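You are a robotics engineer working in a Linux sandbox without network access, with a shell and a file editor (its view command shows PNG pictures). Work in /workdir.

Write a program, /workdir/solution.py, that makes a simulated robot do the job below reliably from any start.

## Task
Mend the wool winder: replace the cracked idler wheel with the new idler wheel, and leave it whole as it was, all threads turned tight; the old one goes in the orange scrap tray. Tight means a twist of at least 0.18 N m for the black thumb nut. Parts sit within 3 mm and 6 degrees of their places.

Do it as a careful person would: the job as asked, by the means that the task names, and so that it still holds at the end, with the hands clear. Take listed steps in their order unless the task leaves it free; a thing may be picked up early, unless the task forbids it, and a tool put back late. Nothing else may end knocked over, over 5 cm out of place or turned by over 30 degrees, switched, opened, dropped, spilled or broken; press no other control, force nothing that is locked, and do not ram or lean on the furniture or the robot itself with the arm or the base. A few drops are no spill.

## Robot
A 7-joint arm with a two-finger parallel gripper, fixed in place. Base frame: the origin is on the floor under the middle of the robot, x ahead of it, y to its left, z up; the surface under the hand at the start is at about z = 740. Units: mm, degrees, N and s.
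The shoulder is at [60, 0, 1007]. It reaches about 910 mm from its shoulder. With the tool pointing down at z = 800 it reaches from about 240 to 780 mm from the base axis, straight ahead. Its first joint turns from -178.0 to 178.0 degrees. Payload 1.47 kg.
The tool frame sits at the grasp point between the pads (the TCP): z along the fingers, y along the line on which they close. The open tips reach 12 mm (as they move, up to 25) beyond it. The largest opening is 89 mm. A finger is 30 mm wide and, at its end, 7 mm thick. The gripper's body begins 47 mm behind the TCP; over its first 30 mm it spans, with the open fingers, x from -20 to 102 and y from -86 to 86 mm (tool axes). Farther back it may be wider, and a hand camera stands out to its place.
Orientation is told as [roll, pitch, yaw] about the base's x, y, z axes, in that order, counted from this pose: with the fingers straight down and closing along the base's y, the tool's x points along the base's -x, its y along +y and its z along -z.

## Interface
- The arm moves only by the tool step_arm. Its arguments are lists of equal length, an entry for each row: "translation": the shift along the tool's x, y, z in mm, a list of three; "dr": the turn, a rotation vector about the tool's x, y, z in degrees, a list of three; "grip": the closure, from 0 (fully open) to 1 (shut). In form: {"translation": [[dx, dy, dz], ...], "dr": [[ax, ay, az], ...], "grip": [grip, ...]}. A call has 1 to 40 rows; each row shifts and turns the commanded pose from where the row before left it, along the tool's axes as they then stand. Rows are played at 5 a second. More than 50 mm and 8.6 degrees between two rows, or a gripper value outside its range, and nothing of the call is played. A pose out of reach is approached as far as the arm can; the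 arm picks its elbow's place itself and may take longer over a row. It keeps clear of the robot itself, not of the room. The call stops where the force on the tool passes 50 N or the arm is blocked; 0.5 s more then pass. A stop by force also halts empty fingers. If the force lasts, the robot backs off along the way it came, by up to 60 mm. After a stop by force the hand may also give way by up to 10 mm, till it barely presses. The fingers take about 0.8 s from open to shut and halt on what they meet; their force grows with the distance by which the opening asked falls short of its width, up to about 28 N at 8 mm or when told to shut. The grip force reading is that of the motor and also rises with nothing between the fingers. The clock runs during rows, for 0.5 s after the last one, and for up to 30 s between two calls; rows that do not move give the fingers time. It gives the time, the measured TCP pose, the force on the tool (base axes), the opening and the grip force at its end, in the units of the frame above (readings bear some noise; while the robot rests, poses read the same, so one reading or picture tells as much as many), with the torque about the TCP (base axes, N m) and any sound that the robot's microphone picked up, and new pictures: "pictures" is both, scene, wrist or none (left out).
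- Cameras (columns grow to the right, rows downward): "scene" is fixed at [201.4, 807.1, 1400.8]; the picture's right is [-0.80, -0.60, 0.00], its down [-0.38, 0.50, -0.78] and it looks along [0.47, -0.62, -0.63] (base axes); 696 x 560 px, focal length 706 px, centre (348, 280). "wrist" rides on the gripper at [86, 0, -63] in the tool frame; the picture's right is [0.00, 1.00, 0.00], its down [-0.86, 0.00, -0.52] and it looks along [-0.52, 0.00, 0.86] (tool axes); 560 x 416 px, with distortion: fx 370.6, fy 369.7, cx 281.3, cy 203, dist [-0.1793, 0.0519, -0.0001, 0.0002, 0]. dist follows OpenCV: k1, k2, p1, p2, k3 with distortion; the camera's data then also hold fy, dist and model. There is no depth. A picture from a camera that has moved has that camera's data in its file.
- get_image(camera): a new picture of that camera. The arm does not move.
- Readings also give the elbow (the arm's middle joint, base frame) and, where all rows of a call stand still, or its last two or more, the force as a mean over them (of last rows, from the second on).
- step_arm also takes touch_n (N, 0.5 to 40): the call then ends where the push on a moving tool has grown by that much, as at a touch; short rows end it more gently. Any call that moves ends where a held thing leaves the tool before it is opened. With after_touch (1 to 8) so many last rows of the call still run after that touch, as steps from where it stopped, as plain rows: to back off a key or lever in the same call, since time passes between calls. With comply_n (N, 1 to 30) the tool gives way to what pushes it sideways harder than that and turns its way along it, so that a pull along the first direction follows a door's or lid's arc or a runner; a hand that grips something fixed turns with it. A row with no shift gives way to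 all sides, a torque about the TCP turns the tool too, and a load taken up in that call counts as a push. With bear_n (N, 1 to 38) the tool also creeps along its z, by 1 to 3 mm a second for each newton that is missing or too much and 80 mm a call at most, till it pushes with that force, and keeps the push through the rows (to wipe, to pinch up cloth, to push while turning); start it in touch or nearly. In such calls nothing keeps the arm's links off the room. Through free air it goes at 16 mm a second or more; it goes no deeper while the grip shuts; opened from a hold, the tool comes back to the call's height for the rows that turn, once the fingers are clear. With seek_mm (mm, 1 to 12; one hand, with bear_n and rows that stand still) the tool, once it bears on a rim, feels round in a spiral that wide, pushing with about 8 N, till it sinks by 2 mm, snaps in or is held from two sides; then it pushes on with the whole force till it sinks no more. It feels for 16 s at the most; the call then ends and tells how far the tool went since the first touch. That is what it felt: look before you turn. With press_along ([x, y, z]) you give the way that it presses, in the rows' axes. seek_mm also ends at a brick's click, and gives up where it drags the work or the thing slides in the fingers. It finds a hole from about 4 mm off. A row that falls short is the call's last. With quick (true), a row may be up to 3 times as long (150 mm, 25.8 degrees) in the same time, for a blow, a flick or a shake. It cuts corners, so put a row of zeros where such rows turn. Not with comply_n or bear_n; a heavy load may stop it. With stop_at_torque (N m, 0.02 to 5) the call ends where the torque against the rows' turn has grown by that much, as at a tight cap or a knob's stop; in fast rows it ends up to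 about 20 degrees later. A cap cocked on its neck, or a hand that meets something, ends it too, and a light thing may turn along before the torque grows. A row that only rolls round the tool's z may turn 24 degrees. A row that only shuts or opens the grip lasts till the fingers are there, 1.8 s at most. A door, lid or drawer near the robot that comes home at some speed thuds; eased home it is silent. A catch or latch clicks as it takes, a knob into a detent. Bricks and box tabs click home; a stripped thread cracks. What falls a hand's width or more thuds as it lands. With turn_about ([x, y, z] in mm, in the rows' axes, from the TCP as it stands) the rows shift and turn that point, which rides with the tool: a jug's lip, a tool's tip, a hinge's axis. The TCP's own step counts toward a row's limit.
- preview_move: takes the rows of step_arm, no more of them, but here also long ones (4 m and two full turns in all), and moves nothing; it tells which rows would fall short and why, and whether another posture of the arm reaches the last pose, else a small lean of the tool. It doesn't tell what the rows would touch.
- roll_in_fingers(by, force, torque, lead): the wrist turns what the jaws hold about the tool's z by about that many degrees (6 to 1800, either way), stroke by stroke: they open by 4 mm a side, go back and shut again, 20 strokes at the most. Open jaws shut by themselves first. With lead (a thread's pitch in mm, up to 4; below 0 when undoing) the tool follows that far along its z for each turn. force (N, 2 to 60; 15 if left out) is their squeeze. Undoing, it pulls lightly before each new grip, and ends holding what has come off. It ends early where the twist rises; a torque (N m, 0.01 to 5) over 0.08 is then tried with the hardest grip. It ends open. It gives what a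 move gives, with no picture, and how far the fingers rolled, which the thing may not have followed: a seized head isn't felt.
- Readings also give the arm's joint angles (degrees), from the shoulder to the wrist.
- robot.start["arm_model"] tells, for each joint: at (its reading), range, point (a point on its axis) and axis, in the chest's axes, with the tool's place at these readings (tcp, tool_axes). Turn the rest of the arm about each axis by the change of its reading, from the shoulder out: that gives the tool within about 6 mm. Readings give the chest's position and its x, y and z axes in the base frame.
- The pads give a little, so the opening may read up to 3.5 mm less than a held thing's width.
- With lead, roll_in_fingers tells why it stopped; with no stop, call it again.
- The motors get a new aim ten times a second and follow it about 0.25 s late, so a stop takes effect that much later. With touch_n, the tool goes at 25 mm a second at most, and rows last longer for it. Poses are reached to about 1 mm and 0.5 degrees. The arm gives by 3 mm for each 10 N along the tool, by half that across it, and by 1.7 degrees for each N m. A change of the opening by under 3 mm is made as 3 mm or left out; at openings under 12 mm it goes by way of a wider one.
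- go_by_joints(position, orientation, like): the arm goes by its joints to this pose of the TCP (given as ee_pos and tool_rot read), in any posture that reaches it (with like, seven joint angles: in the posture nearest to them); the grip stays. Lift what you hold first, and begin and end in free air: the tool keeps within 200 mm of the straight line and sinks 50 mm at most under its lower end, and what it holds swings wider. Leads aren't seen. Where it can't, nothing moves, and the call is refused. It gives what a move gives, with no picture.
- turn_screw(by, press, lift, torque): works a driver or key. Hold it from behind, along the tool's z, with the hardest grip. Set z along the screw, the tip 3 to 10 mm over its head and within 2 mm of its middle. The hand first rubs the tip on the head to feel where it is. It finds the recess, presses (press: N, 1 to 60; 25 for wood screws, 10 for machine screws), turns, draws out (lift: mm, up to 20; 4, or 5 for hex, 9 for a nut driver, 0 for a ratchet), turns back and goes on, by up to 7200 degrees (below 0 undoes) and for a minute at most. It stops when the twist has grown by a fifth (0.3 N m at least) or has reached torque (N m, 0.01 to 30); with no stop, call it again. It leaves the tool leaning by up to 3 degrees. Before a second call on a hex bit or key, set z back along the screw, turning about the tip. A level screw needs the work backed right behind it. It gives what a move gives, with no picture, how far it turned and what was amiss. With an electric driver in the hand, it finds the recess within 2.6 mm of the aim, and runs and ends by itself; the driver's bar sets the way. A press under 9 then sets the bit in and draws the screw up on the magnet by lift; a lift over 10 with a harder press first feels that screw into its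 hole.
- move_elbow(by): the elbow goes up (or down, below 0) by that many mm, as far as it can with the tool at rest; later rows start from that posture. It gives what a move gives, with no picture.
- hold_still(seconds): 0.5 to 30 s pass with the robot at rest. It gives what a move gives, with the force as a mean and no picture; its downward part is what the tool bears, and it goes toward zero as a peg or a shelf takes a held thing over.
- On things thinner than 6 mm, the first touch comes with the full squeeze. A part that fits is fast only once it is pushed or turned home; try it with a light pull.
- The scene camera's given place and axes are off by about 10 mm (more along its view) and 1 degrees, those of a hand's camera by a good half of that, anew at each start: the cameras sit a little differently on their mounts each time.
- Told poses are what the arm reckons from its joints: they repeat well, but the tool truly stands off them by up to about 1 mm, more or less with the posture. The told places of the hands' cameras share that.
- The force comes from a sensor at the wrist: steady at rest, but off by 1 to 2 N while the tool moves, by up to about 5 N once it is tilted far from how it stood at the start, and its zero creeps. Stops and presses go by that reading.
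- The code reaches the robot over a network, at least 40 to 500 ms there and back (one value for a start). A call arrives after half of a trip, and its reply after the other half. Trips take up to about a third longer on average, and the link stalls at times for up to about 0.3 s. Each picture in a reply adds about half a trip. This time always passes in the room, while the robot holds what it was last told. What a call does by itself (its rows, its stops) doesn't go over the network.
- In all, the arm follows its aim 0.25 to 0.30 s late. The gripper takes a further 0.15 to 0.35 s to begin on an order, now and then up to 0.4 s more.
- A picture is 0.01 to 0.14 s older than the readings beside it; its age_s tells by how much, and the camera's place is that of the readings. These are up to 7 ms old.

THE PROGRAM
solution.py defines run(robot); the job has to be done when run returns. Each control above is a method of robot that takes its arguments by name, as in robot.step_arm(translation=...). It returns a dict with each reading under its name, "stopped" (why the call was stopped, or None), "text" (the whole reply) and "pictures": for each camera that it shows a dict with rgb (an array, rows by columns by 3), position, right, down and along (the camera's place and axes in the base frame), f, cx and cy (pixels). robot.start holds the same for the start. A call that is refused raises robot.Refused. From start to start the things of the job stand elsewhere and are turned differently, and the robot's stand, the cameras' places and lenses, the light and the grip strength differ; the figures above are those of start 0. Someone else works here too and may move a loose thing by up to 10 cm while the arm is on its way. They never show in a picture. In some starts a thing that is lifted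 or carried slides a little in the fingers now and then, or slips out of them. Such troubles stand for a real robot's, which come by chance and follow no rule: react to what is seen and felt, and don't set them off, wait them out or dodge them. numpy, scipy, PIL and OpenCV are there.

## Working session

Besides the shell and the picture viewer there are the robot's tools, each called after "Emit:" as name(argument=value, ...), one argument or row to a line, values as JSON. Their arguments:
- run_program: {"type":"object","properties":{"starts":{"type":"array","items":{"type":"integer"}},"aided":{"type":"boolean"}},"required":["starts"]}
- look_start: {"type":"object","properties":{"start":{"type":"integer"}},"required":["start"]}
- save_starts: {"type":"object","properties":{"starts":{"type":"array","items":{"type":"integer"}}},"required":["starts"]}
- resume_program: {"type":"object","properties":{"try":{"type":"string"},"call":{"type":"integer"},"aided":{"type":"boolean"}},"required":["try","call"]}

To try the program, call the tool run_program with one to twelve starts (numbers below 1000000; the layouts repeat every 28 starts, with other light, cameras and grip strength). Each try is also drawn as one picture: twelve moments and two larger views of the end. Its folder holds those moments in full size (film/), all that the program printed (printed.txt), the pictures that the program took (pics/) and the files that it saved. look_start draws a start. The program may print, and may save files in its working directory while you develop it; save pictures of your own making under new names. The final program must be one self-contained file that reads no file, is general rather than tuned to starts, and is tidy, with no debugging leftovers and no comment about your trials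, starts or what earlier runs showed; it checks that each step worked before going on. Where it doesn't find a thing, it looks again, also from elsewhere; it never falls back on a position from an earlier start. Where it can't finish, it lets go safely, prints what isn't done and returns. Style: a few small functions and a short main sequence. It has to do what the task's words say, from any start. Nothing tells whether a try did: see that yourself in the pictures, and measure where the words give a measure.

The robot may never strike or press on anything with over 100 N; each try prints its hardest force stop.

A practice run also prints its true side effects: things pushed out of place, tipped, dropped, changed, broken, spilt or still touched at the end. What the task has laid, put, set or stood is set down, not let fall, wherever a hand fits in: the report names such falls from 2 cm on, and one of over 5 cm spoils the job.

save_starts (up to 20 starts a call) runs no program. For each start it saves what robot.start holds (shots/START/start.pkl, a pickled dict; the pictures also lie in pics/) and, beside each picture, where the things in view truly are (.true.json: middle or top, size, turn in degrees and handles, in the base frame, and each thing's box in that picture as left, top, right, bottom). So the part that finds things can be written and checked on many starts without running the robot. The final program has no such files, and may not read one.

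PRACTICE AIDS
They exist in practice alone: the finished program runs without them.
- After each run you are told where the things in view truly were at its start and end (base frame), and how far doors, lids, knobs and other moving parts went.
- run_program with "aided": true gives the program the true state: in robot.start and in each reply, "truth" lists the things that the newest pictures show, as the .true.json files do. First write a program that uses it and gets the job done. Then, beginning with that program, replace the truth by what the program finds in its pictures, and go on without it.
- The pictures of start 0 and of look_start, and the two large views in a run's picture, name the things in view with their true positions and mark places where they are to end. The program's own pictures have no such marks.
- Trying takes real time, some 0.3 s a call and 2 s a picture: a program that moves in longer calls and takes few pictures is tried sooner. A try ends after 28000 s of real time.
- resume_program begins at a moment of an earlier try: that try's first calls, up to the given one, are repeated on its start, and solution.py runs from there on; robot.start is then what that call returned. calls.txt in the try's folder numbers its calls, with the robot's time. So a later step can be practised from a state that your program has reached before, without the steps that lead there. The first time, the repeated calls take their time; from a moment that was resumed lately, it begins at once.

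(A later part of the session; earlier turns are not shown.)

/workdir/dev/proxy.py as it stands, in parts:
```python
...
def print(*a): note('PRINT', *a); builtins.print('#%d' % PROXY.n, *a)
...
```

Emit:
run_program(
  starts=[424,452,480,420,422,426,428,431,434,438,439,447],
)

```text
start 424: the program ran to its end; ended at 953 s after 295 calls; force stops 0; side effects: none; picture: runs/056_start424/film.png
truly, at the start (base frame, mm): wool winder base middle [690.0, 312.0, 791.0], turned -71.0 degrees; crank wheel middle [666.0, 383.0, 784.0], turned -71.0 degrees; cone spindle middle [706.0, 266.0, 795.0], turned -71.0 degrees; new idler wheel middle [632.0, 562.0, 751.0], turned -73.0 degrees; wheel guard middle [690.0, 312.0, 782.0], turned -71.0 degrees; blue winding cone middle [706.0, 266.0, 850.0], turned -71.0 degrees; black thumb nut middle [690.0, 312.0, 793.0], turned -71.0 degrees; cracked idler wheel middle [690.0, 312.0, 770.0], turned -71.0 degrees; orange scrap tray inside top [674.0, 61.0, 744.0], turned -115.0 degrees; orange scrap tray middle [674.0, 61.0, 755.0], turned -115.0 degrees
truly, at the end (base frame, mm): wool winder base middle [690.0, 312.0, 791.0], turned -71.0 degrees; crank wheel middle [666.0, 382.0, 784.0], turned -71.0 degrees; new idler wheel middle [689.0, 311.0, 770.0], turned -24.0 degrees; wheel guard middle [690.0, 311.0, 782.0], turned -72.0 degrees; blue winding cone middle [706.0, 267.0, 850.0], turned -72.0 degrees; black thumb nut middle [690.0, 312.0, 793.0], turned -77.0 degrees; cracked idler wheel middle [674.0, 61.0, 751.0], turned -24.0 degrees; orange scrap tray inside top [674.0, 61.0, 744.0], turned -115.0 degrees; winder leaflet middle [916.0, 303.0, 873.0], turned -95.0 degrees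; orange scrap tray middle [674.0, 61.0, 755.0], turned -115.0 degrees; white spares dish middle [631.0, 563.0, 744.0], turned -73.0 degrees

start 452: the program ran to its end; ended at 927 s after 272 calls; force stops 0; side effects: none; picture: runs/056_start452/film.png
truly, at the start (base frame, mm): wool winder base middle [690.0, 312.0, 791.0], turned -71.0 degrees; crank wheel middle [666.0, 383.0, 784.0], turned -71.0 degrees; cone spindle middle [706.0, 266.0, 795.0], turned -71.0 degrees; new idler wheel middle [632.0, 562.0, 751.0], turned -73.0 degrees; wheel guard middle [690.0, 312.0, 782.0], turned -71.0 degrees; blue winding cone middle [706.0, 266.0, 850.0], turned -71.0 degrees; black thumb nut middle [690.0, 312.0, 793.0], turned -71.0 degrees; cracked idler wheel middle [690.0, 312.0, 770.0], turned -71.0 degrees; orange scrap tray inside top [674.0, 61.0, 744.0], turned -115.0 degrees
truly, at the end (base frame, mm): wool winder base middle [690.0, 312.0, 791.0], turned -71.0 degrees; crank wheel middle [666.0, 383.0, 784.0], turned -71.0 degrees; cone spindle middle [707.0, 266.0, 795.0], turned -70.0 degrees; new idler wheel middle [690.0, 312.0, 770.0], turned -24.0 degrees; wheel guard middle [691.0, 312.0, 782.0], turned -72.0 degrees; blue winding cone middle [706.0, 266.0, 850.0], turned -70.0 degrees; black thumb nut middle [690.0, 312.0, 793.0], turned -80.0 degrees; cracked idler wheel middle [676.0, 61.0, 751.0], turned -24.0 degrees; orange scrap tray inside top [674.0, 61.0, 744.0], turned -115.0 degrees; winder leaflet middle [916.0, 303.0, 873.0], turned -95.0 degrees; orange scrap tray middle [674.0, 61.0, 755.0], turned -115.0 degrees; white spares dish middle [632.0, 562.0, 744.0], turned -73.0 degrees

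start 480: the program ran to its end; ended at 906 s after 272 calls; force stops 0; side effects: none; picture: runs/056_start480/film.png
truly, at the start (base frame, mm): wool winder base middle [690.0, 312.0, 791.0], turned -71.0 degrees; crank wheel middle [666.0, 383.0, 784.0], turned -71.0 degrees; cone spindle middle [706.0, 266.0, 795.0], turned -71.0 degrees; new idler wheel middle [632.0, 562.0, 751.0], turned -73.0 degrees; wheel guard middle [690.0, 312.0, 782.0], turned -71.0 degrees; blue winding cone middle [706.0, 266.0, 850.0], turned -71.0 degrees; black thumb nut middle [690.0, 312.0, 793.0], turned -71.0 degrees; cracked idler wheel middle [690.0, 312.0, 770.0], turned -71.0 degrees; orange scrap tray inside top [674.0, 61.0, 744.0], turned -115.0 degrees
truly, at the end (base frame, mm): wool winder base middle [690.0, 312.0, 791.0], turned -71.0 degrees; crank wheel middle [666.0, 382.0, 784.0], turned -71.0 degrees; cone spindle middle [706.0, 266.0, 795.0], turned -71.0 degrees; new idler wheel middle [690.0, 311.0, 770.0], turned -23.0 degrees; wheel guard middle [691.0, 313.0, 782.0], turned -71.0 degrees; blue winding cone middle [706.0, 266.0, 850.0], turned -71.0 degrees; black thumb nut middle [690.0, 312.0, 793.0], turned -86.0 degrees; cracked idler wheel middle [675.0, 61.0, 751.0], turned -25.0 degrees; orange scrap tray inside top [674.0, 61.0, 744.0], turned -115.0 degrees; winder leaflet middle [916.0, 303.0, 873.0], turned -95.0 degrees; orange scrap tray middle [674.0, 61.0, 755.0], turned -115.0 degrees; white spares dish middle [633.0, 562.0, 744.0], turned -73.0 degrees

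start 420: the program ran to its end; ended at 908 s after 272 calls; force stops 0; side effects: none; picture: runs/056_start420/film.png
truly, at the start (base frame, mm): wool winder base middle [675.0, 313.0, 791.0], turned -97.0 degrees; crank wheel middle [684.0, 387.0, 784.0], turned -97.0 degrees; cone spindle middle [670.0, 265.0, 795.0], turned -97.0 degrees; new idler wheel middle [632.0, 583.0, 751.0], turned -91.0 degrees; wheel guard middle [675.0, 313.0, 782.0], turned -97.0 degrees; blue winding cone middle [670.0, 265.0, 850.0], turned -97.0 degrees; black thumb nut middle [675.0, 313.0, 793.0], turned -97.0 degrees; cracked idler wheel middle [675.0, 313.0, 770.0], turned -97.0 degrees; orange scrap tray inside top [642.0, 62.0, 744.0], turned -99.0 degrees
truly, at the end (base frame, mm): wool winder base middle [675.0, 313.0, 791.0], turned -97.0 degrees; crank wheel middle [684.0, 387.0, 784.0], turned -97.0 degrees; cone spindle middle [669.0, 264.0, 795.0], turned -98.0 degrees; new idler wheel middle [675.0, 312.0, 770.0], turned -52.0 degrees; wheel guard middle [675.0, 313.0, 782.0], turned -97.0 degrees; blue winding cone middle [668.0, 264.0, 850.0], turned -97.0 degrees; black thumb nut middle [675.0, 313.0, 793.0], turned -107.0 degrees; cracked idler wheel middle [641.0, 62.0, 751.0], turned 172.0 degrees; orange scrap tray inside top [642.0, 62.0, 744.0], turned -99.0 degrees; winder leaflet middle [868.0, 374.0, 873.0], turned -88.0 degrees; orange scrap tray middle [642.0, 62.0, 755.0], turned -99.0 degrees

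start 422: the program ran to its end; ended at 903 s after 274 calls; force stops 0; side effects: none; picture: runs/056_start422/film.png
truly, at the start (base frame, mm): wool winder base middle [676.0, 344.0, 791.0], turned -91.0 degrees; crank wheel middle [678.0, 418.0, 784.0], turned -91.0 degrees; cone spindle middle [675.0, 295.0, 795.0], turned -91.0 degrees; new idler wheel middle [613.0, 639.0, 751.0], turned -66.0 degrees; wheel guard middle [676.0, 344.0, 782.0], turned -91.0 degrees; blue winding cone middle [675.0, 295.0, 850.0], turned -91.0 degrees; black thumb nut middle [676.0, 344.0, 793.0], turned -91.0 degrees; cracked idler wheel middle [676.0, 344.0, 770.0], turned -91.0 degrees; orange scrap tray inside top [659.0, 86.0, 744.0], turned -96.0 degrees
truly, at the end (base frame, mm): wool winder base middle [676.0, 343.0, 791.0], turned -91.0 degrees; crank wheel middle [677.0, 418.0, 784.0], turned -91.0 degrees; cone spindle middle [675.0, 295.0, 795.0], turned -88.0 degrees; new idler wheel middle [675.0, 343.0, 770.0], turned -40.0 degrees; wheel guard middle [676.0, 344.0, 782.0], turned 166.0 degrees; blue winding cone middle [675.0, 296.0, 850.0], turned -91.0 degrees; black thumb nut middle [676.0, 343.0, 793.0], turned -97.0 degrees; cracked idler wheel middle [659.0, 86.0, 751.0], turned 174.0 degrees; orange scrap tray inside top [659.0, 86.0, 744.0], turned -96.0 degrees; winder leaflet middle [881.0, 283.0, 873.0], turned -83.0 degrees; orange scrap tray middle [659.0, 86.0, 755.0], turned -96.0 degrees

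start 426: the program ran to its end; ended at 957 s after 274 calls; force stops 0; side effects: none; picture: runs/056_start426/film.png
truly, at the start (base frame, mm): wool winder base middle [670.0, 331.0, 791.0], turned -71.0 degrees; crank wheel middle [646.0, 402.0, 784.0], turned -71.0 degrees; cone spindle middle [686.0, 286.0, 795.0], turned -71.0 degrees; new idler wheel middle [636.0, 593.0, 751.0], turned -60.0 degrees; wheel guard middle [670.0, 331.0, 782.0], turned -71.0 degrees; blue winding cone middle [686.0, 286.0, 850.0], turned -71.0 degrees; black thumb nut middle [670.0, 331.0, 793.0], turned -71.0 degrees; cracked idler wheel middle [670.0, 331.0, 770.0], turned -71.0 degrees; orange scrap tray inside top [641.0, 42.0, 744.0], turned -119.0 degrees
truly, at the end (base frame, mm): wool winder base middle [670.0, 331.0, 791.0], turned -71.0 degrees; crank wheel middle [646.0, 402.0, 784.0], turned -71.0 degrees; cone spindle middle [687.0, 286.0, 795.0], turned -68.0 degrees; new idler wheel middle [671.0, 331.0, 770.0], turned -26.0 degrees; wheel guard middle [671.0, 331.0, 782.0], turned -71.0 degrees; blue winding cone middle [687.0, 286.0, 850.0], turned -71.0 degrees; black thumb nut middle [670.0, 331.0, 793.0], turned 174.0 degrees; cracked idler wheel middle [643.0, 41.0, 751.0], turned -29.0 degrees; orange scrap tray inside top [642.0, 42.0, 744.0], turned -119.0 degrees; winder leaflet middle [885.0, 297.0, 873.0], turned -90.0 degrees; orange scrap tray middle [642.0, 42.0, 755.0], turned -119.0 degrees; white spares dish middle [635.0, 593.0, 744.0], turned -60.0 degrees

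start 428: the program ran to its end; ended at 948 s after 279 calls; force stops 0; side effects: none; picture: runs/056_start428/film.png
truly, at the start (base frame, mm): wool winder base middle [707.0, 247.0, 791.0], turned -110.0 degrees; crank wheel middle [732.0, 317.0, 784.0], turned -110.0 degrees; cone spindle middle [691.0, 201.0, 795.0], turned -110.0 degrees; new idler wheel middle [673.0, 506.0, 751.0], turned -58.0 degrees; wheel guard middle [707.0, 247.0, 782.0], turned -110.0 degrees; blue winding cone middle [691.0, 201.0, 850.0], turned -110.0 degrees; black thumb nut middle [707.0, 247.0, 793.0], turned -110.0 degrees; cracked idler wheel middle [707.0, 247.0, 770.0], turned -110.0 degrees; orange scrap tray inside top [685.0, -38.0, 744.0], turned -61.0 degrees
truly, at the end (base frame, mm): wool winder base middle [707.0, 247.0, 791.0], turned -110.0 degrees; crank wheel middle [732.0, 317.0, 784.0], turned -110.0 degrees; cone spindle middle [690.0, 201.0, 795.0], turned -110.0 degrees; new idler wheel middle [707.0, 246.0, 770.0], turned -63.0 degrees; wheel guard middle [708.0, 246.0, 782.0], turned -124.0 degrees; blue winding cone middle [690.0, 200.0, 850.0], turned -109.0 degrees; black thumb nut middle [707.0, 247.0, 793.0], turned -126.0 degrees; cracked idler wheel middle [684.0, -39.0, 751.0], turned -151.0 degrees; orange scrap tray inside top [685.0, -38.0, 744.0], turned -61.0 degrees; winder leaflet middle [931.0, 248.0, 873.0], turned -90.0 degrees; orange scrap tray middle [685.0, -38.0, 755.0], turned -61.0 degrees; white spares dish middle [672.0, 506.0, 744.0], turned -58.0 degrees
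wheel guard: stopped in row 5: the force on the tool changed by as much as was asked; the commanded pose now lies on the row's line, as far along as the tool got

start 431: the program ran to its end; ended at 901 s after 253 calls; force stops 0; side effects: none; picture: runs/056_start431/film.png
truly, at the start (base frame, mm): wool winder base middle [538.0, 158.0, 791.0], turned 104.0 degrees; crank wheel middle [556.0, 85.0, 784.0], turned 104.0 degrees; cone spindle middle [526.0, 205.0, 795.0], turned 104.0 degrees; new idler wheel middle [622.0, -98.0, 751.0], turned 118.0 degrees; wheel guard middle [538.0, 158.0, 782.0], turned 104.0 degrees; blue winding cone middle [526.0, 205.0, 850.0], turned 104.0 degrees; black thumb nut middle [538.0, 158.0, 793.0], turned 104.0 degrees; cracked idler wheel middle [538.0, 158.0, 770.0], turned 104.0 degrees; orange scrap tray inside top [568.0, 448.0, 744.0], turned 113.0 degrees; winder leaflet middle [337.0, 298.0, 873.0], turned 91.0 degrees
truly, at the end (base frame, mm): wool winder base middle [537.0, 158.0, 791.0], turned 104.0 degrees; crank wheel middle [555.0, 85.0, 784.0], turned 104.0 degrees; cone spindle middle [526.0, 204.0, 795.0], turned 104.0 degrees; new idler wheel middle [538.0, 158.0, 770.0], turned 147.0 degrees; wheel guard middle [538.0, 158.0, 782.0], turned 104.0 degrees; blue winding cone middle [526.0, 205.0, 850.0], turned 104.0 degrees; black thumb nut middle [537.0, 158.0, 793.0], turned 96.0 degrees; cracked idler wheel middle [566.0, 448.0, 751.0], turned -157.0 degrees; orange scrap tray inside top [568.0, 448.0, 744.0], turned 113.0 degrees; winder leaflet middle [337.0, 298.0, 873.0], turned 91.0 degrees; orange scrap tray middle [568.0, 448.0, 755.0], turned 113.0 degrees

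start 434: the program ran to its end; ended at 959 s after 307 calls; force stops 0; side effects: none; picture: runs/056_start434/film.png
truly, at the start (base frame, mm): wool winder base middle [608.0, 290.0, 791.0], turned 142.0 degrees; crank wheel middle [667.0, 245.0, 784.0], turned 142.0 degrees; cone spindle middle [570.0, 320.0, 795.0], turned 142.0 degrees; new idler wheel middle [817.0, 158.0, 751.0], turned 105.0 degrees; wheel guard middle [608.0, 290.0, 782.0], turned 142.0 degrees; blue winding cone middle [570.0, 320.0, 850.0], turned 142.0 degrees; black thumb nut middle [608.0, 290.0, 793.0], turned 142.0 degrees; cracked idler wheel middle [608.0, 290.0, 770.0], turned 142.0 degrees; orange scrap tray inside top [417.0, 562.0, 744.0], turned 133.0 degrees; winder leaflet middle [471.0, 152.0, 873.0], turned 136.0 degrees
truly, at the end (base frame, mm): wool winder base middle [608.0, 290.0, 791.0], turned 142.0 degrees; crank wheel middle [667.0, 245.0, 784.0], turned 142.0 degrees; cone spindle middle [570.0, 321.0, 795.0], turned 141.0 degrees; new idler wheel middle [607.0, 290.0, 770.0], turned -19.0 degrees; wheel guard middle [608.0, 291.0, 782.0], turned -53.0 degrees; blue winding cone middle [570.0, 321.0, 850.0], turned 141.0 degrees; black thumb nut middle [608.0, 290.0, 793.0], turned -4.0 degrees; cracked idler wheel middle [418.0, 563.0, 751.0], turned -138.0 degrees; orange scrap tray inside top [418.0, 562.0, 744.0], turned 133.0 degrees; winder leaflet middle [471.0, 152.0, 873.0], turned 136.0 degrees; orange scrap tray middle [418.0, 562.0, 755.0], turned 133.0 degrees; white spares dish middle [817.0, 158.0, 744.0], turned 105.0 degrees
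wheel guard: it has slipped out of the fingers

start 438: the program ran to its end; ended at 878 s after 261 calls; force stops 0; side effects: none; picture: runs/056_start438/film.png
truly, at the start (base frame, mm): wool winder base middle [440.0, -492.0, 791.0], turned 59.0 degrees; crank wheel middle [401.0, -555.0, 784.0], turned 59.0 degrees; cone spindle middle [465.0, -451.0, 795.0], turned 59.0 degrees; new idler wheel middle [257.0, -659.0, 751.0], turned 40.0 degrees; wheel guard middle [440.0, -492.0, 782.0], turned 59.0 degrees; blue winding cone middle [465.0, -451.0, 850.0], turned 59.0 degrees; black thumb nut middle [440.0, -492.0, 793.0], turned 59.0 degrees; cracked idler wheel middle [440.0, -492.0, 770.0], turned 59.0 degrees; orange scrap tray inside top [659.0, -263.0, 744.0], turned 69.0 degrees; winder leaflet middle [284.0, -307.0, 873.0], turned 45.0 degrees; orange scrap tray middle [659.0, -263.0, 755.0], turned 69.0 degrees
truly, at the end (base frame, mm): wool winder base middle [440.0, -492.0, 791.0], turned 59.0 degrees; crank wheel middle [401.0, -555.0, 784.0], turned 59.0 degrees; cone spindle middle [465.0, -450.0, 795.0], turned 62.0 degrees; new idler wheel middle [440.0, -492.0, 770.0], turned 99.0 degrees; wheel guard middle [440.0, -491.0, 782.0], turned 54.0 degrees; blue winding cone middle [466.0, -449.0, 850.0], turned 59.0 degrees; black thumb nut middle [440.0, -492.0, 793.0], turned -72.0 degrees; cracked idler wheel middle [659.0, -263.0, 751.0], turned 159.0 degrees; orange scrap tray inside top [659.0, -263.0, 744.0], turned 69.0 degrees; winder leaflet middle [284.0, -307.0, 873.0], turned 45.0 degrees; orange scrap tray middle [659.0, -263.0, 755.0], turned 69.0 degrees; white spares dish middle [257.0, -658.0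, 744.0], turned 40.0 degrees

start 439: the program ran to its end; ended at 989 s after 305 calls; force stops 0; side effects: none; picture: runs/056_start439/film.png
truly, at the start (base frame, mm): wool winder base middle [573.0, 328.0, 791.0], turned 120.0 degrees; crank wheel middle [610.0, 264.0, 784.0], turned 120.0 degrees; cone spindle middle [549.0, 370.0, 795.0], turned 120.0 degrees; new idler wheel middle [856.0, 240.0, 751.0], turned 117.0 degrees; wheel guard middle [573.0, 328.0, 782.0], turned 120.0 degrees; blue winding cone middle [549.0, 370.0, 850.0], turned 120.0 degrees; black thumb nut middle [573.0, 328.0, 793.0], turned 120.0 degrees; cracked idler wheel middle [573.0, 328.0, 770.0], turned 120.0 degrees; orange scrap tray inside top [415.0, 514.0, 744.0], turned 134.0 degrees
truly, at the end (base frame, mm): wool winder base middle [573.0, 328.0, 791.0], turned 120.0 degrees; crank wheel middle [610.0, 264.0, 784.0], turned 120.0 degrees; cone spindle middle [549.0, 370.0, 795.0], turned 120.0 degrees; new idler wheel middle [573.0, 329.0, 770.0], turned 39.0 degrees; wheel guard middle [573.0, 329.0, 782.0], turned 120.0 degrees; blue winding cone middle [550.0, 371.0, 850.0], turned 106.0 degrees; black thumb nut middle [573.0, 328.0, 793.0], turned -73.0 degrees; cracked idler wheel middle [414.0, 514.0, 751.0], turned -136.0 degrees; orange scrap tray inside top [415.0, 514.0, 744.0], turned 134.0 degrees; winder leaflet middle [427.0, 173.0, 873.0], turned 136.0 degrees; orange scrap tray middle [415.0, 514.0, 755.0], turned 134.0 degrees; white spares dish middle [830.0, 230.0, 744.0], turned 114.0 degrees

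start 447: the program ran to its end; ended at 880 s after 273 calls; force stops 0; side effects: none; picture: runs/056_start447/film.png
truly, at the start (base frame, mm): wool winder base middle [656.0, 325.0, 791.0], turned -95.0 degrees; crank wheel middle [662.0, 400.0, 784.0], turned -95.0 degrees; cone spindle middle [652.0, 277.0, 795.0], turned -95.0 degrees; new idler wheel middle [635.0, 644.0, 751.0], turned -83.0 degrees; wheel guard middle [656.0, 325.0, 782.0], turned -95.0 degrees; blue winding cone middle [652.0, 277.0, 850.0], turned -95.0 degrees; black thumb nut middle [656.0, 325.0, 793.0], turned -95.0 degrees; cracked idler wheel middle [656.0, 325.0, 770.0], turned -95.0 degrees; orange scrap tray inside top [612.0, 71.0, 744.0], turned -97.0 degrees
truly, at the end (base frame, mm): wool winder base middle [656.0, 325.0, 791.0], turned -95.0 degrees; crank wheel middle [662.0, 399.0, 784.0], turned -95.0 degrees; cone spindle middle [652.0, 277.0, 795.0], turned -97.0 degrees; new idler wheel middle [655.0, 325.0, 770.0], turned -58.0 degrees; wheel guard middle [656.0, 326.0, 782.0], turned -95.0 degrees; blue winding cone middle [652.0, 278.0, 850.0], turned -97.0 degrees; black thumb nut middle [656.0, 325.0, 793.0], turned -104.0 degrees; cracked idler wheel middle [611.0, 69.0, 751.0], turned 173.0 degrees; orange scrap tray inside top [612.0, 71.0, 744.0], turned -97.0 degrees; winder leaflet middle [856.0, 385.0, 873.0], turned -89.0 degrees; orange scrap tray middle [612.0, 71.0, 755.0], turned -97.0 degrees
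```

```bash
cd /workdir && md5sum solution.py runs/056_start428/solution.py && ls -d runs/05[6-9]* runs/06* 2>/dev/null | tr '\n' ' '; python - <<'E'
import cv2,glob,numpy as np
d='runs/056_start428'
L=[l.split() for l in open(d+'/calls.txt')]
print([(l[0],l[1]) for l in L if 'roll' in l[3]])
ts=[l[1] for l in L if l[3]=='get_image']; print(ts)
ps=sorted(p for p in glob.glob(d+'/pics/*.png') if '/000_' not in p)
rolls=[float(l[1]) for l in L if 'roll' in l[3]]
gap=int(np.argmax(np.diff(rolls)))
sel=[(p,t) for p,t in zip(ps,ts) if rolls[gap]<float(t)<rolls[gap+1]]
ims=[]
for p,t in sel[:30]:
    im=cv2.resize(cv2.imread(p),(266,198)); cv2.putText(im,t,(5,18),0,0.6,(0,0,255),2); ims.append(im)
while len(ims)%6: ims.append(np.zeros_like(ims[0]))
cv2.imwrite('tmp/g428.png',np.vstack([np.hstack(ims[i:i+6]) for i in range(0,len(ims),6)]))
ims=[]
for s in (424,452,480,420,422,426,428,431,434,438,439,447):
    f=sorted(glob.glob(f'runs/056_start{s}/film/*'))
    im=cv2.resize(cv2.imread(f[11]),(380,306)); cv2.putText(im,str(s),(5,20),0,0.7,(0,0,255),2); ims.append(im)
cv2.imwrite('tmp/ends056.png',np.vstack([np.hstack(ims[i:i+4]) for i in range(0,12,4)]))
E
```

```text
fe229dea9f476ea6ababdb8e7bc629d3  solution.py
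fe229dea9f476ea6ababdb8e7bc629d3  runs/056_start428/solution.py
runs/056_start420 runs/056_start422 runs/056_start424 runs/056_start426 runs/056_start428 runs/056_start431 runs/056_start434 runs/056_start438 runs/056_start439 runs/056_start447 runs/056_start452 runs/056_start480 [('61', '205.1'), ('62', '274.1'), ('63', '342.1'), ('222', '704.8'), ('223', '757.9'), ('224', '811.2'), ('225', '833.5')]
['0.2', '8.4', '13.4', '18.3', '23.3', '40.3', '47.3', '51.8', '60.7', '80.7', '88.4', '126.3', '130.3', '367.2', '374.7', '417.8', '422.8', '443.1', '459.2', '459.8', '470.8', '477.6', '503.7', '511.7', '523.6', '545.3', '567.6', '575.9', '589.5', '606.6', '626.9', '634.8', '646.7', '847.3', '865.1', '869.4', '875.9', '892.4', '929.2']
```

View /workdir/tmp/g428.png

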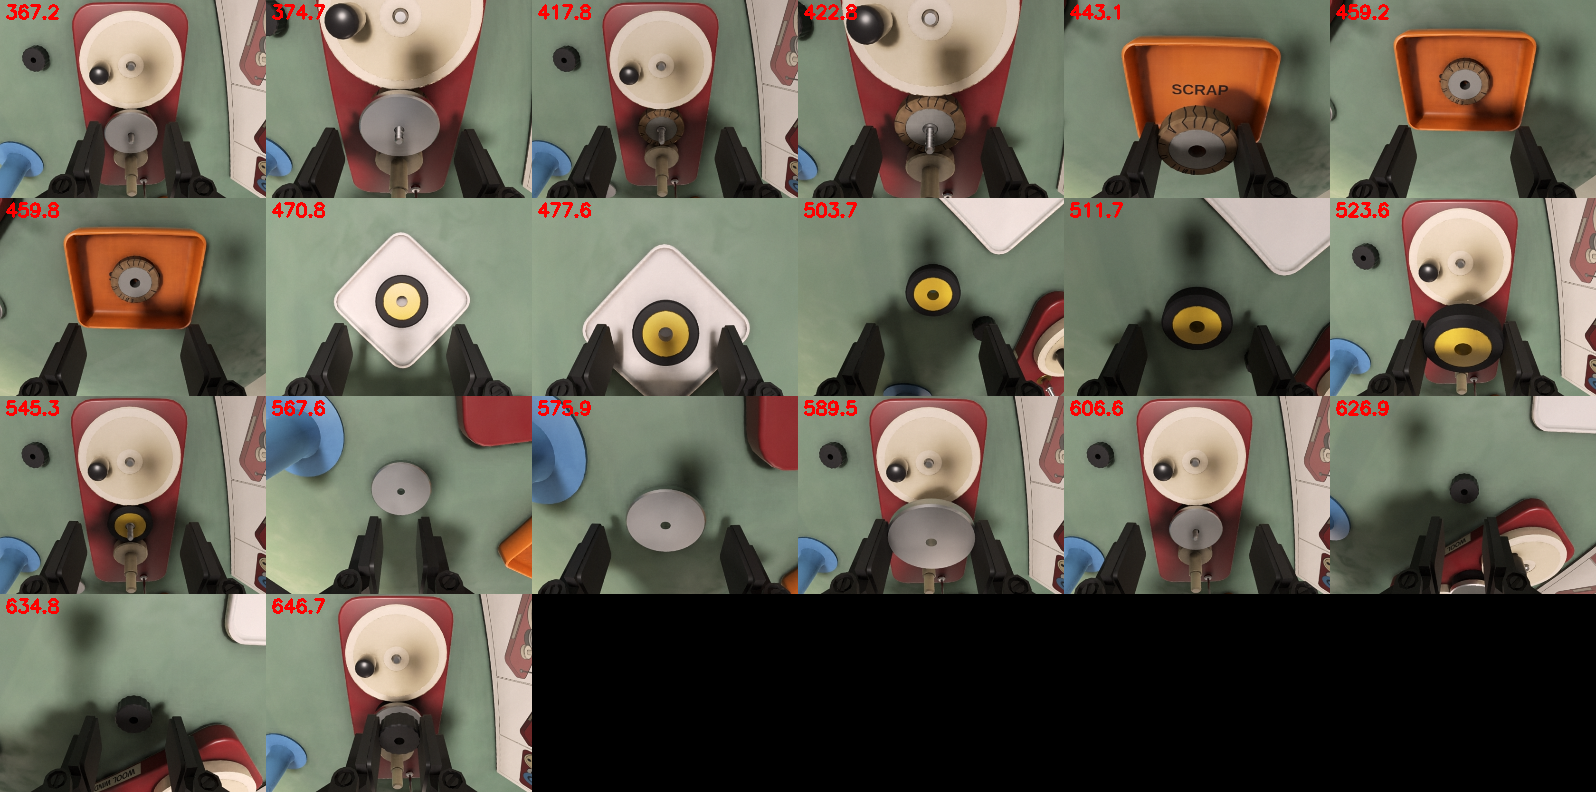

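View /workdir/tmp/ends056.png

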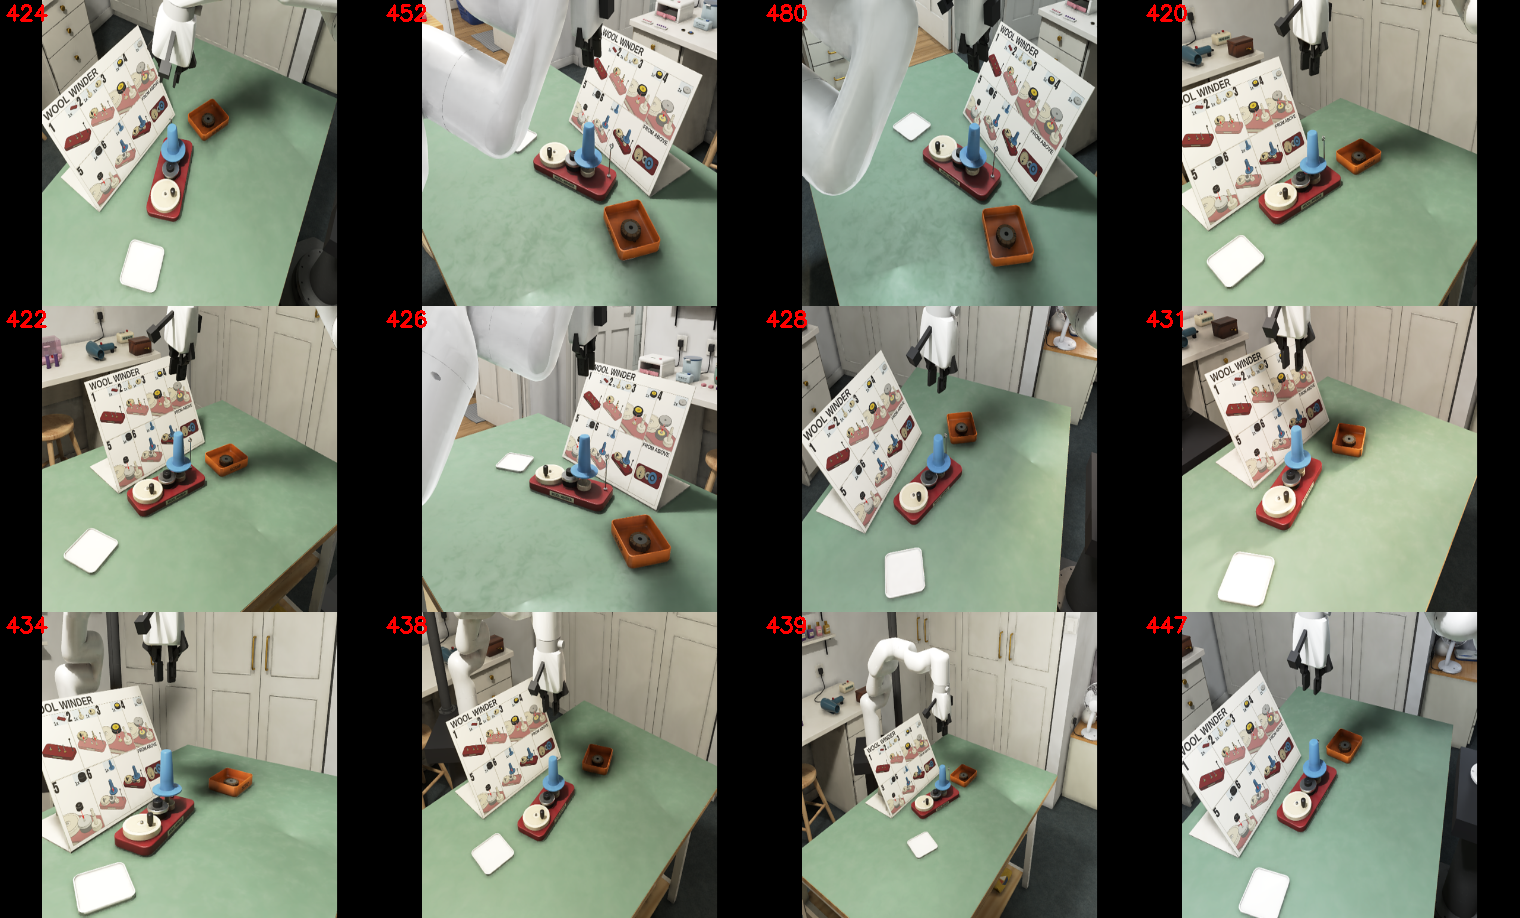

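Emit:
run_program(
  starts=[421,423,425,427,429,430,432,433,435],
)

```text
start 421: the program ran to its end; ended at 827 s after 257 calls; force stops 0; side effects: none; picture: runs/057_start421/film.png
truly, at the start (base frame, mm): wool winder base middle [650.0, 232.0, 791.0], turned -92.0 degrees; crank wheel middle [652.0, 307.0, 784.0], turned -92.0 degrees; cone spindle middle [649.0, 184.0, 795.0], turned -92.0 degrees; new idler wheel middle [583.0, 470.0, 751.0], turned -59.0 degrees; wheel guard middle [650.0, 232.0, 782.0], turned -92.0 degrees; blue winding cone middle [649.0, 184.0, 850.0], turned -92.0 degrees; black thumb nut middle [650.0, 232.0, 793.0], turned -92.0 degrees; cracked idler wheel middle [650.0, 232.0, 770.0], turned -92.0 degrees; orange scrap tray inside top [620.0, -39.0, 744.0], turned -113.0 degrees; orange scrap tray middle [620.0, -39.0, 755.0], turned -113.0 degrees
truly, at the end (base frame, mm): wool winder base middle [650.0, 232.0, 791.0], turned -92.0 degrees; crank wheel middle [652.0, 307.0, 784.0], turned -92.0 degrees; cone spindle middle [649.0, 184.0, 795.0], turned -91.0 degrees; new idler wheel middle [650.0, 232.0, 770.0], turned 89.0 degrees; wheel guard middle [651.0, 232.0, 782.0], turned -92.0 degrees; blue winding cone middle [649.0, 184.0, 850.0], turned -91.0 degrees; black thumb nut middle [650.0, 232.0, 793.0], turned -99.0 degrees; cracked idler wheel middle [620.0, -40.0, 751.0], turned 158.0 degrees; orange scrap tray inside top [620.0, -39.0, 744.0], turned -113.0 degrees; winder leaflet middle [845.0, 359.0, 873.0], turned -89.0 degrees; orange scrap tray middle [620.0, -39.0, 755.0], turned -113.0 degrees; white spares dish middle [584.0, 470.0, 744.0], turned -59.0 degrees

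start 423: the program ran to its end; ended at 836 s after 257 calls; force stops 0; side effects: none; picture: runs/057_start423/film.png
truly, at the start (base frame, mm): wool winder base middle [628.0, -5.0, 791.0], turned -75.0 degrees; crank wheel middle [608.0, 67.0, 784.0], turned -75.0 degrees; cone spindle middle [641.0, -51.0, 795.0], turned -75.0 degrees; new idler wheel middle [585.0, 258.0, 751.0], turned -118.0 degrees; wheel guard middle [628.0, -5.0, 782.0], turned -75.0 degrees; blue winding cone middle [641.0, -51.0, 850.0], turned -75.0 degrees; black thumb nut middle [628.0, -5.0, 793.0], turned -75.0 degrees; cracked idler wheel middle [628.0, -5.0, 770.0], turned -75.0 degrees; orange scrap tray inside top [646.0, -238.0, 744.0], turned -84.0 degrees
truly, at the end (base frame, mm): wool winder base middle [628.0, -5.0, 791.0], turned -75.0 degrees; crank wheel middle [608.0, 67.0, 784.0], turned -75.0 degrees; cone spindle middle [641.0, -51.0, 795.0], turned -76.0 degrees; new idler wheel middle [627.0, -5.0, 770.0], turned -27.0 degrees; wheel guard middle [629.0, -5.0, 782.0], turned -75.0 degrees; blue winding cone middle [642.0, -51.0, 850.0], turned -60.0 degrees; black thumb nut middle [628.0, -5.0, 793.0], turned -82.0 degrees; cracked idler wheel middle [647.0, -238.0, 751.0], turned -173.0 degrees; orange scrap tray inside top [646.0, -238.0, 744.0], turned -84.0 degrees; winder leaflet middle [874.0, 34.0, 873.0], turned -90.0 degrees; orange scrap tray middle [646.0, -238.0, 755.0], turned -84.0 degrees

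start 425: the program ran to its end; ended at 920 s after 289 calls; force stops 0; side effects: none; picture: runs/057_start425/film.png
truly, at the start (base frame, mm): wool winder base middle [679.0, 292.0, 791.0], turned -97.0 degrees; crank wheel middle [688.0, 366.0, 784.0], turned -97.0 degrees; cone spindle middle [673.0, 244.0, 795.0], turned -97.0 degrees; new idler wheel middle [617.0, 525.0, 751.0], turned -94.0 degrees; wheel guard middle [679.0, 292.0, 782.0], turned -97.0 degrees; blue winding cone middle [673.0, 244.0, 850.0], turned -97.0 degrees; black thumb nut middle [679.0, 292.0, 793.0], turned -97.0 degrees; cracked idler wheel middle [679.0, 292.0, 770.0], turned -97.0 degrees; orange scrap tray inside top [605.0, -2.0, 744.0], turned -105.0 degrees; orange scrap tray middle [605.0, -2.0, 755.0], turned -105.0 degrees
truly, at the end (base frame, mm): wool winder base middle [679.0, 292.0, 791.0], turned -97.0 degrees; crank wheel middle [687.0, 366.0, 784.0], turned -97.0 degrees; cone spindle middle [674.0, 244.0, 795.0], turned -97.0 degrees; new idler wheel middle [679.0, 292.0, 770.0], turned -52.0 degrees; wheel guard middle [679.0, 291.0, 782.0], turned 43.0 degrees; blue winding cone middle [674.0, 244.0, 850.0], turned -100.0 degrees; black thumb nut middle [679.0, 292.0, 793.0], turned -102.0 degrees; cracked idler wheel middle [605.0, -3.0, 751.0], turned 165.0 degrees; orange scrap tray inside top [605.0, -2.0, 744.0], turned -105.0 degrees; winder leaflet middle [886.0, 328.0, 873.0], turned -91.0 degrees; orange scrap tray middle [605.0, -2.0, 755.0], turned -105.0 degrees; white spares dish middle [617.0, 525.0, 744.0], turned -94.0 degrees

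start 427: the program ran to its end; ended at 871 s after 272 calls; force stops 0; side effects: none; picture: runs/057_start427/film.png
truly, at the start (base frame, mm): wool winder base middle [678.0, 76.0, 791.0], turned -86.0 degrees; crank wheel middle [673.0, 150.0, 784.0], turned -86.0 degrees; cone spindle middle [682.0, 27.0, 795.0], turned -86.0 degrees; new idler wheel middle [650.0, 335.0, 751.0], turned -96.0 degrees; wheel guard middle [678.0, 76.0, 782.0], turned -86.0 degrees; blue winding cone middle [682.0, 27.0, 850.0], turned -86.0 degrees; black thumb nut middle [678.0, 76.0, 793.0], turned -86.0 degrees; cracked idler wheel middle [678.0, 76.0, 770.0], turned -86.0 degrees; orange scrap tray inside top [666.0, -247.0, 744.0], turned -72.0 degrees; white spares dish middle [650.0, 335.0, 744.0], turned -96.0 degrees
truly, at the end (base frame, mm): wool winder base middle [679.0, 76.0, 791.0], turned -86.0 degrees; crank wheel middle [673.0, 150.0, 784.0], turned -86.0 degrees; cone spindle middle [682.0, 27.0, 795.0], turned -86.0 degrees; new idler wheel middle [679.0, 75.0, 770.0], turned -122.0 degrees; wheel guard middle [678.0, 76.0, 782.0], turned -86.0 degrees; blue winding cone middle [683.0, 27.0, 850.0], turned -71.0 degrees; black thumb nut middle [679.0, 76.0, 793.0], turned -93.0 degrees; cracked idler wheel middle [665.0, -246.0, 751.0], turned -162.0 degrees; orange scrap tray inside top [666.0, -247.0, 744.0], turned -72.0 degrees; winder leaflet middle [914.0, 93.0, 873.0], turned -89.0 degrees; orange scrap tray middle [666.0, -247.0, 755.0], turned -72.0 degrees; white spares dish middle [649.0, 335.0, 744.0], turned -96.0 degrees

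start 429: the program ran to its end; ended at 832 s after 272 calls; force stops 0; side effects: none; picture: runs/057_start429/film.png
truly, at the start (base frame, mm): wool winder base middle [679.0, 286.0, 791.0], turned -77.0 degrees; crank wheel middle [663.0, 359.0, 784.0], turned -77.0 degrees; cone spindle middle [690.0, 239.0, 795.0], turned -77.0 degrees; new idler wheel middle [628.0, 535.0, 751.0], turned -84.0 degrees; wheel guard middle [679.0, 286.0, 782.0], turned -77.0 degrees; blue winding cone middle [690.0, 239.0, 850.0], turned -77.0 degrees; black thumb nut middle [679.0, 286.0, 793.0], turned -77.0 degrees; cracked idler wheel middle [679.0, 286.0, 770.0], turned -77.0 degrees; orange scrap tray inside top [631.0, 53.0, 744.0], turned -94.0 degrees
truly, at the end (base frame, mm): wool winder base middle [679.0, 286.0, 791.0], turned -77.0 degrees; crank wheel middle [663.0, 359.0, 784.0], turned -77.0 degrees; cone spindle middle [691.0, 240.0, 795.0], turned -78.0 degrees; new idler wheel middle [680.0, 286.0, 770.0], turned -41.0 degrees; wheel guard middle [680.0, 287.0, 782.0], turned -78.0 degrees; blue winding cone middle [691.0, 240.0, 850.0], turned -77.0 degrees; black thumb nut middle [679.0, 286.0, 793.0], turned -86.0 degrees; cracked idler wheel middle [632.0, 53.0, 751.0], turned 176.0 degrees; orange scrap tray inside top [631.0, 53.0, 744.0], turned -94.0 degrees; winder leaflet middle [877.0, 308.0, 873.0], turned -91.0 degrees; orange scrap tray middle [631.0, 53.0, 755.0], turned -94.0 degrees

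start 430: the program ran to its end; ended at 846 s after 272 calls; force stops 0; side effects: none; picture: runs/057_start430/film.png
truly, at the start (base frame, mm): wool winder base middle [643.0, 359.0, 791.0], turned -68.0 degrees; crank wheel middle [615.0, 428.0, 784.0], turned -68.0 degrees; cone spindle middle [661.0, 314.0, 795.0], turned -68.0 degrees; new idler wheel middle [629.0, 581.0, 751.0], turned -98.0 degrees; wheel guard middle [643.0, 359.0, 782.0], turned -68.0 degrees; blue winding cone middle [661.0, 314.0, 850.0], turned -68.0 degrees; black thumb nut middle [643.0, 359.0, 793.0], turned -68.0 degrees; cracked idler wheel middle [643.0, 359.0, 770.0], turned -68.0 degrees; orange scrap tray inside top [614.0, 74.0, 744.0], turned -67.0 degrees; orange scrap tray middle [614.0, 74.0, 755.0], turned -67.0 degrees
truly, at the end (base frame, mm): wool winder base middle [643.0, 358.0, 791.0], turned -68.0 degrees; crank wheel middle [615.0, 428.0, 784.0], turned -68.0 degrees; cone spindle middle [662.0, 314.0, 795.0], turned -71.0 degrees; new idler wheel middle [643.0, 358.0, 770.0], turned -17.0 degrees; wheel guard middle [643.0, 359.0, 782.0], turned -68.0 degrees; blue winding cone middle [662.0, 314.0, 850.0], turned -68.0 degrees; black thumb nut middle [643.0, 358.0, 793.0], turned -79.0 degrees; cracked idler wheel middle [614.0, 73.0, 751.0], turned -157.0 degrees; orange scrap tray inside top [614.0, 74.0, 744.0], turned -67.0 degrees; winder leaflet middle [866.0, 350.0, 873.0], turned -89.0 degrees; orange scrap tray middle [614.0, 74.0, 755.0], turned -67.0 degrees; white spares dish middle [629.0, 581.0, 744.0], turned -98.0 degrees

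start 432: the program ran to its end; ended at 884 s after 273 calls; force stops 0; side effects: none; picture: runs/057_start432/film.png
truly, at the start (base frame, mm): wool winder base middle [668.0, 172.0, 791.0], turned -99.0 degrees; crank wheel middle [679.0, 246.0, 784.0], turned -99.0 degrees; cone spindle middle [661.0, 124.0, 795.0], turned -99.0 degrees; new idler wheel middle [702.0, 459.0, 751.0], turned -65.0 degrees; wheel guard middle [668.0, 172.0, 782.0], turned -99.0 degrees; blue winding cone middle [661.0, 124.0, 850.0], turned -99.0 degrees; black thumb nut middle [668.0, 172.0, 793.0], turned -99.0 degrees; cracked idler wheel middle [668.0, 172.0, 770.0], turned -99.0 degrees; orange scrap tray inside top [647.0, -70.0, 744.0], turned -95.0 degrees; orange scrap tray middle [647.0, -70.0, 755.0], turned -95.0 degrees
truly, at the end (base frame, mm): wool winder base middle [666.0, 171.0, 791.0], turned -99.0 degrees; crank wheel middle [678.0, 245.0, 784.0], turned -99.0 degrees; cone spindle middle [659.0, 123.0, 795.0], turned -99.0 degrees; new idler wheel middle [666.0, 172.0, 770.0], turned -59.0 degrees; wheel guard middle [667.0, 171.0, 782.0], turned -99.0 degrees; blue winding cone middle [660.0, 123.0, 850.0], turned -99.0 degrees; black thumb nut middle [666.0, 171.0, 793.0], turned -108.0 degrees; cracked idler wheel middle [646.0, -70.0, 751.0], turned 176.0 degrees; orange scrap tray inside top [647.0, -70.0, 744.0], turned -95.0 degrees; orange scrap tray middle [647.0, -70.0, 755.0], turned -95.0 degrees; winder leaflet middle [923.0, 265.0, 873.0], turned -92.0 degrees

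start 433: the program ran to its end; ended at 900 s after 293 calls; force stops 0; side effects: none; picture: runs/057_start433/film.png
truly, at the start (base frame, mm): wool winder base middle [657.0, 287.0, 791.0], turned -91.0 degrees; crank wheel middle [659.0, 361.0, 784.0], turned -91.0 degrees; cone spindle middle [656.0, 238.0, 795.0], turned -91.0 degrees; new idler wheel middle [614.0, 574.0, 751.0], turned -72.0 degrees; wheel guard middle [657.0, 287.0, 782.0], turned -91.0 degrees; blue winding cone middle [656.0, 238.0, 850.0], turned -91.0 degrees; black thumb nut middle [657.0, 287.0, 793.0], turned -91.0 degrees; cracked idler wheel middle [657.0, 287.0, 770.0], turned -91.0 degrees; orange scrap tray inside top [610.0, 9.0, 744.0], turned -112.0 degrees; orange scrap tray middle [610.0, 9.0, 755.0], turned -112.0 degrees; winder leaflet middle [855.0, 288.0, 873.0], turned -86.0 degrees; white spares dish middle [614.0, 574.0, 744.0], turned -72.0 degrees
truly, at the end (base frame, mm): wool winder base middle [657.0, 287.0, 791.0], turned -91.0 degrees; crank wheel middle [659.0, 361.0, 784.0], turned -91.0 degrees; cone spindle middle [657.0, 238.0, 795.0], turned -94.0 degrees; new idler wheel middle [658.0, 287.0, 770.0], turned -43.0 degrees; wheel guard middle [658.0, 286.0, 782.0], turned 106.0 degrees; blue winding cone middle [657.0, 239.0, 850.0], turned -77.0 degrees; black thumb nut middle [657.0, 287.0, 793.0], turned -100.0 degrees; cracked idler wheel middle [610.0, 7.0, 751.0], turned 158.0 degrees; orange scrap tray inside top [610.0, 9.0, 744.0], turned -112.0 degrees; winder leaflet middle [855.0, 288.0, 873.0], turned -86.0 degrees; orange scrap tray middle [610.0, 9.0, 755.0], turned -112.0 degrees
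wheel guard: it was not between the fingers

start 435: the program ran to its end; ended at 995 s after 311 calls; force stops 0; side effects: none; picture: runs/057_start435/film.png
truly, at the start (base frame, mm): wool winder base middle [507.0, 395.0, 791.0], turned 155.0 degrees; crank wheel middle [575.0, 364.0, 784.0], turned 155.0 degrees; cone spindle middle [463.0, 416.0, 795.0], turned 155.0 degrees; new idler wheel middle [777.0, 208.0, 751.0], turned 115.0 degrees; wheel guard middle [507.0, 395.0, 782.0], turned 155.0 degrees; blue winding cone middle [463.0, 416.0, 850.0], turned 155.0 degrees; black thumb nut middle [507.0, 395.0, 793.0], turned 155.0 degrees; cracked idler wheel middle [507.0, 395.0, 770.0], turned 155.0 degrees; orange scrap tray inside top [348.0, 572.0, 744.0], turned 120.0 degrees; winder leaflet middle [378.0, 217.0, 873.0], turned 136.0 degrees
truly, at the end (base frame, mm): wool winder base middle [507.0, 395.0, 791.0], turned 155.0 degrees; crank wheel middle [575.0, 364.0, 784.0], turned 155.0 degrees; cone spindle middle [464.0, 416.0, 795.0], turned 158.0 degrees; new idler wheel middle [507.0, 395.0, 770.0], turned 105.0 degrees; wheel guard middle [508.0, 395.0, 782.0], turned 156.0 degrees; blue winding cone middle [463.0, 415.0, 850.0], turned 104.0 degrees; black thumb nut middle [507.0, 395.0, 793.0], turned 141.0 degrees; cracked idler wheel middle [348.0, 573.0, 751.0], turned -150.0 degrees; orange scrap tray inside top [348.0, 572.0, 744.0], turned 120.0 degrees; winder leaflet middle [378.0, 217.0, 873.0], turned 136.0 degrees; orange scrap tray middle [348.0, 572.0, 755.0], turned 120.0 degrees
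```

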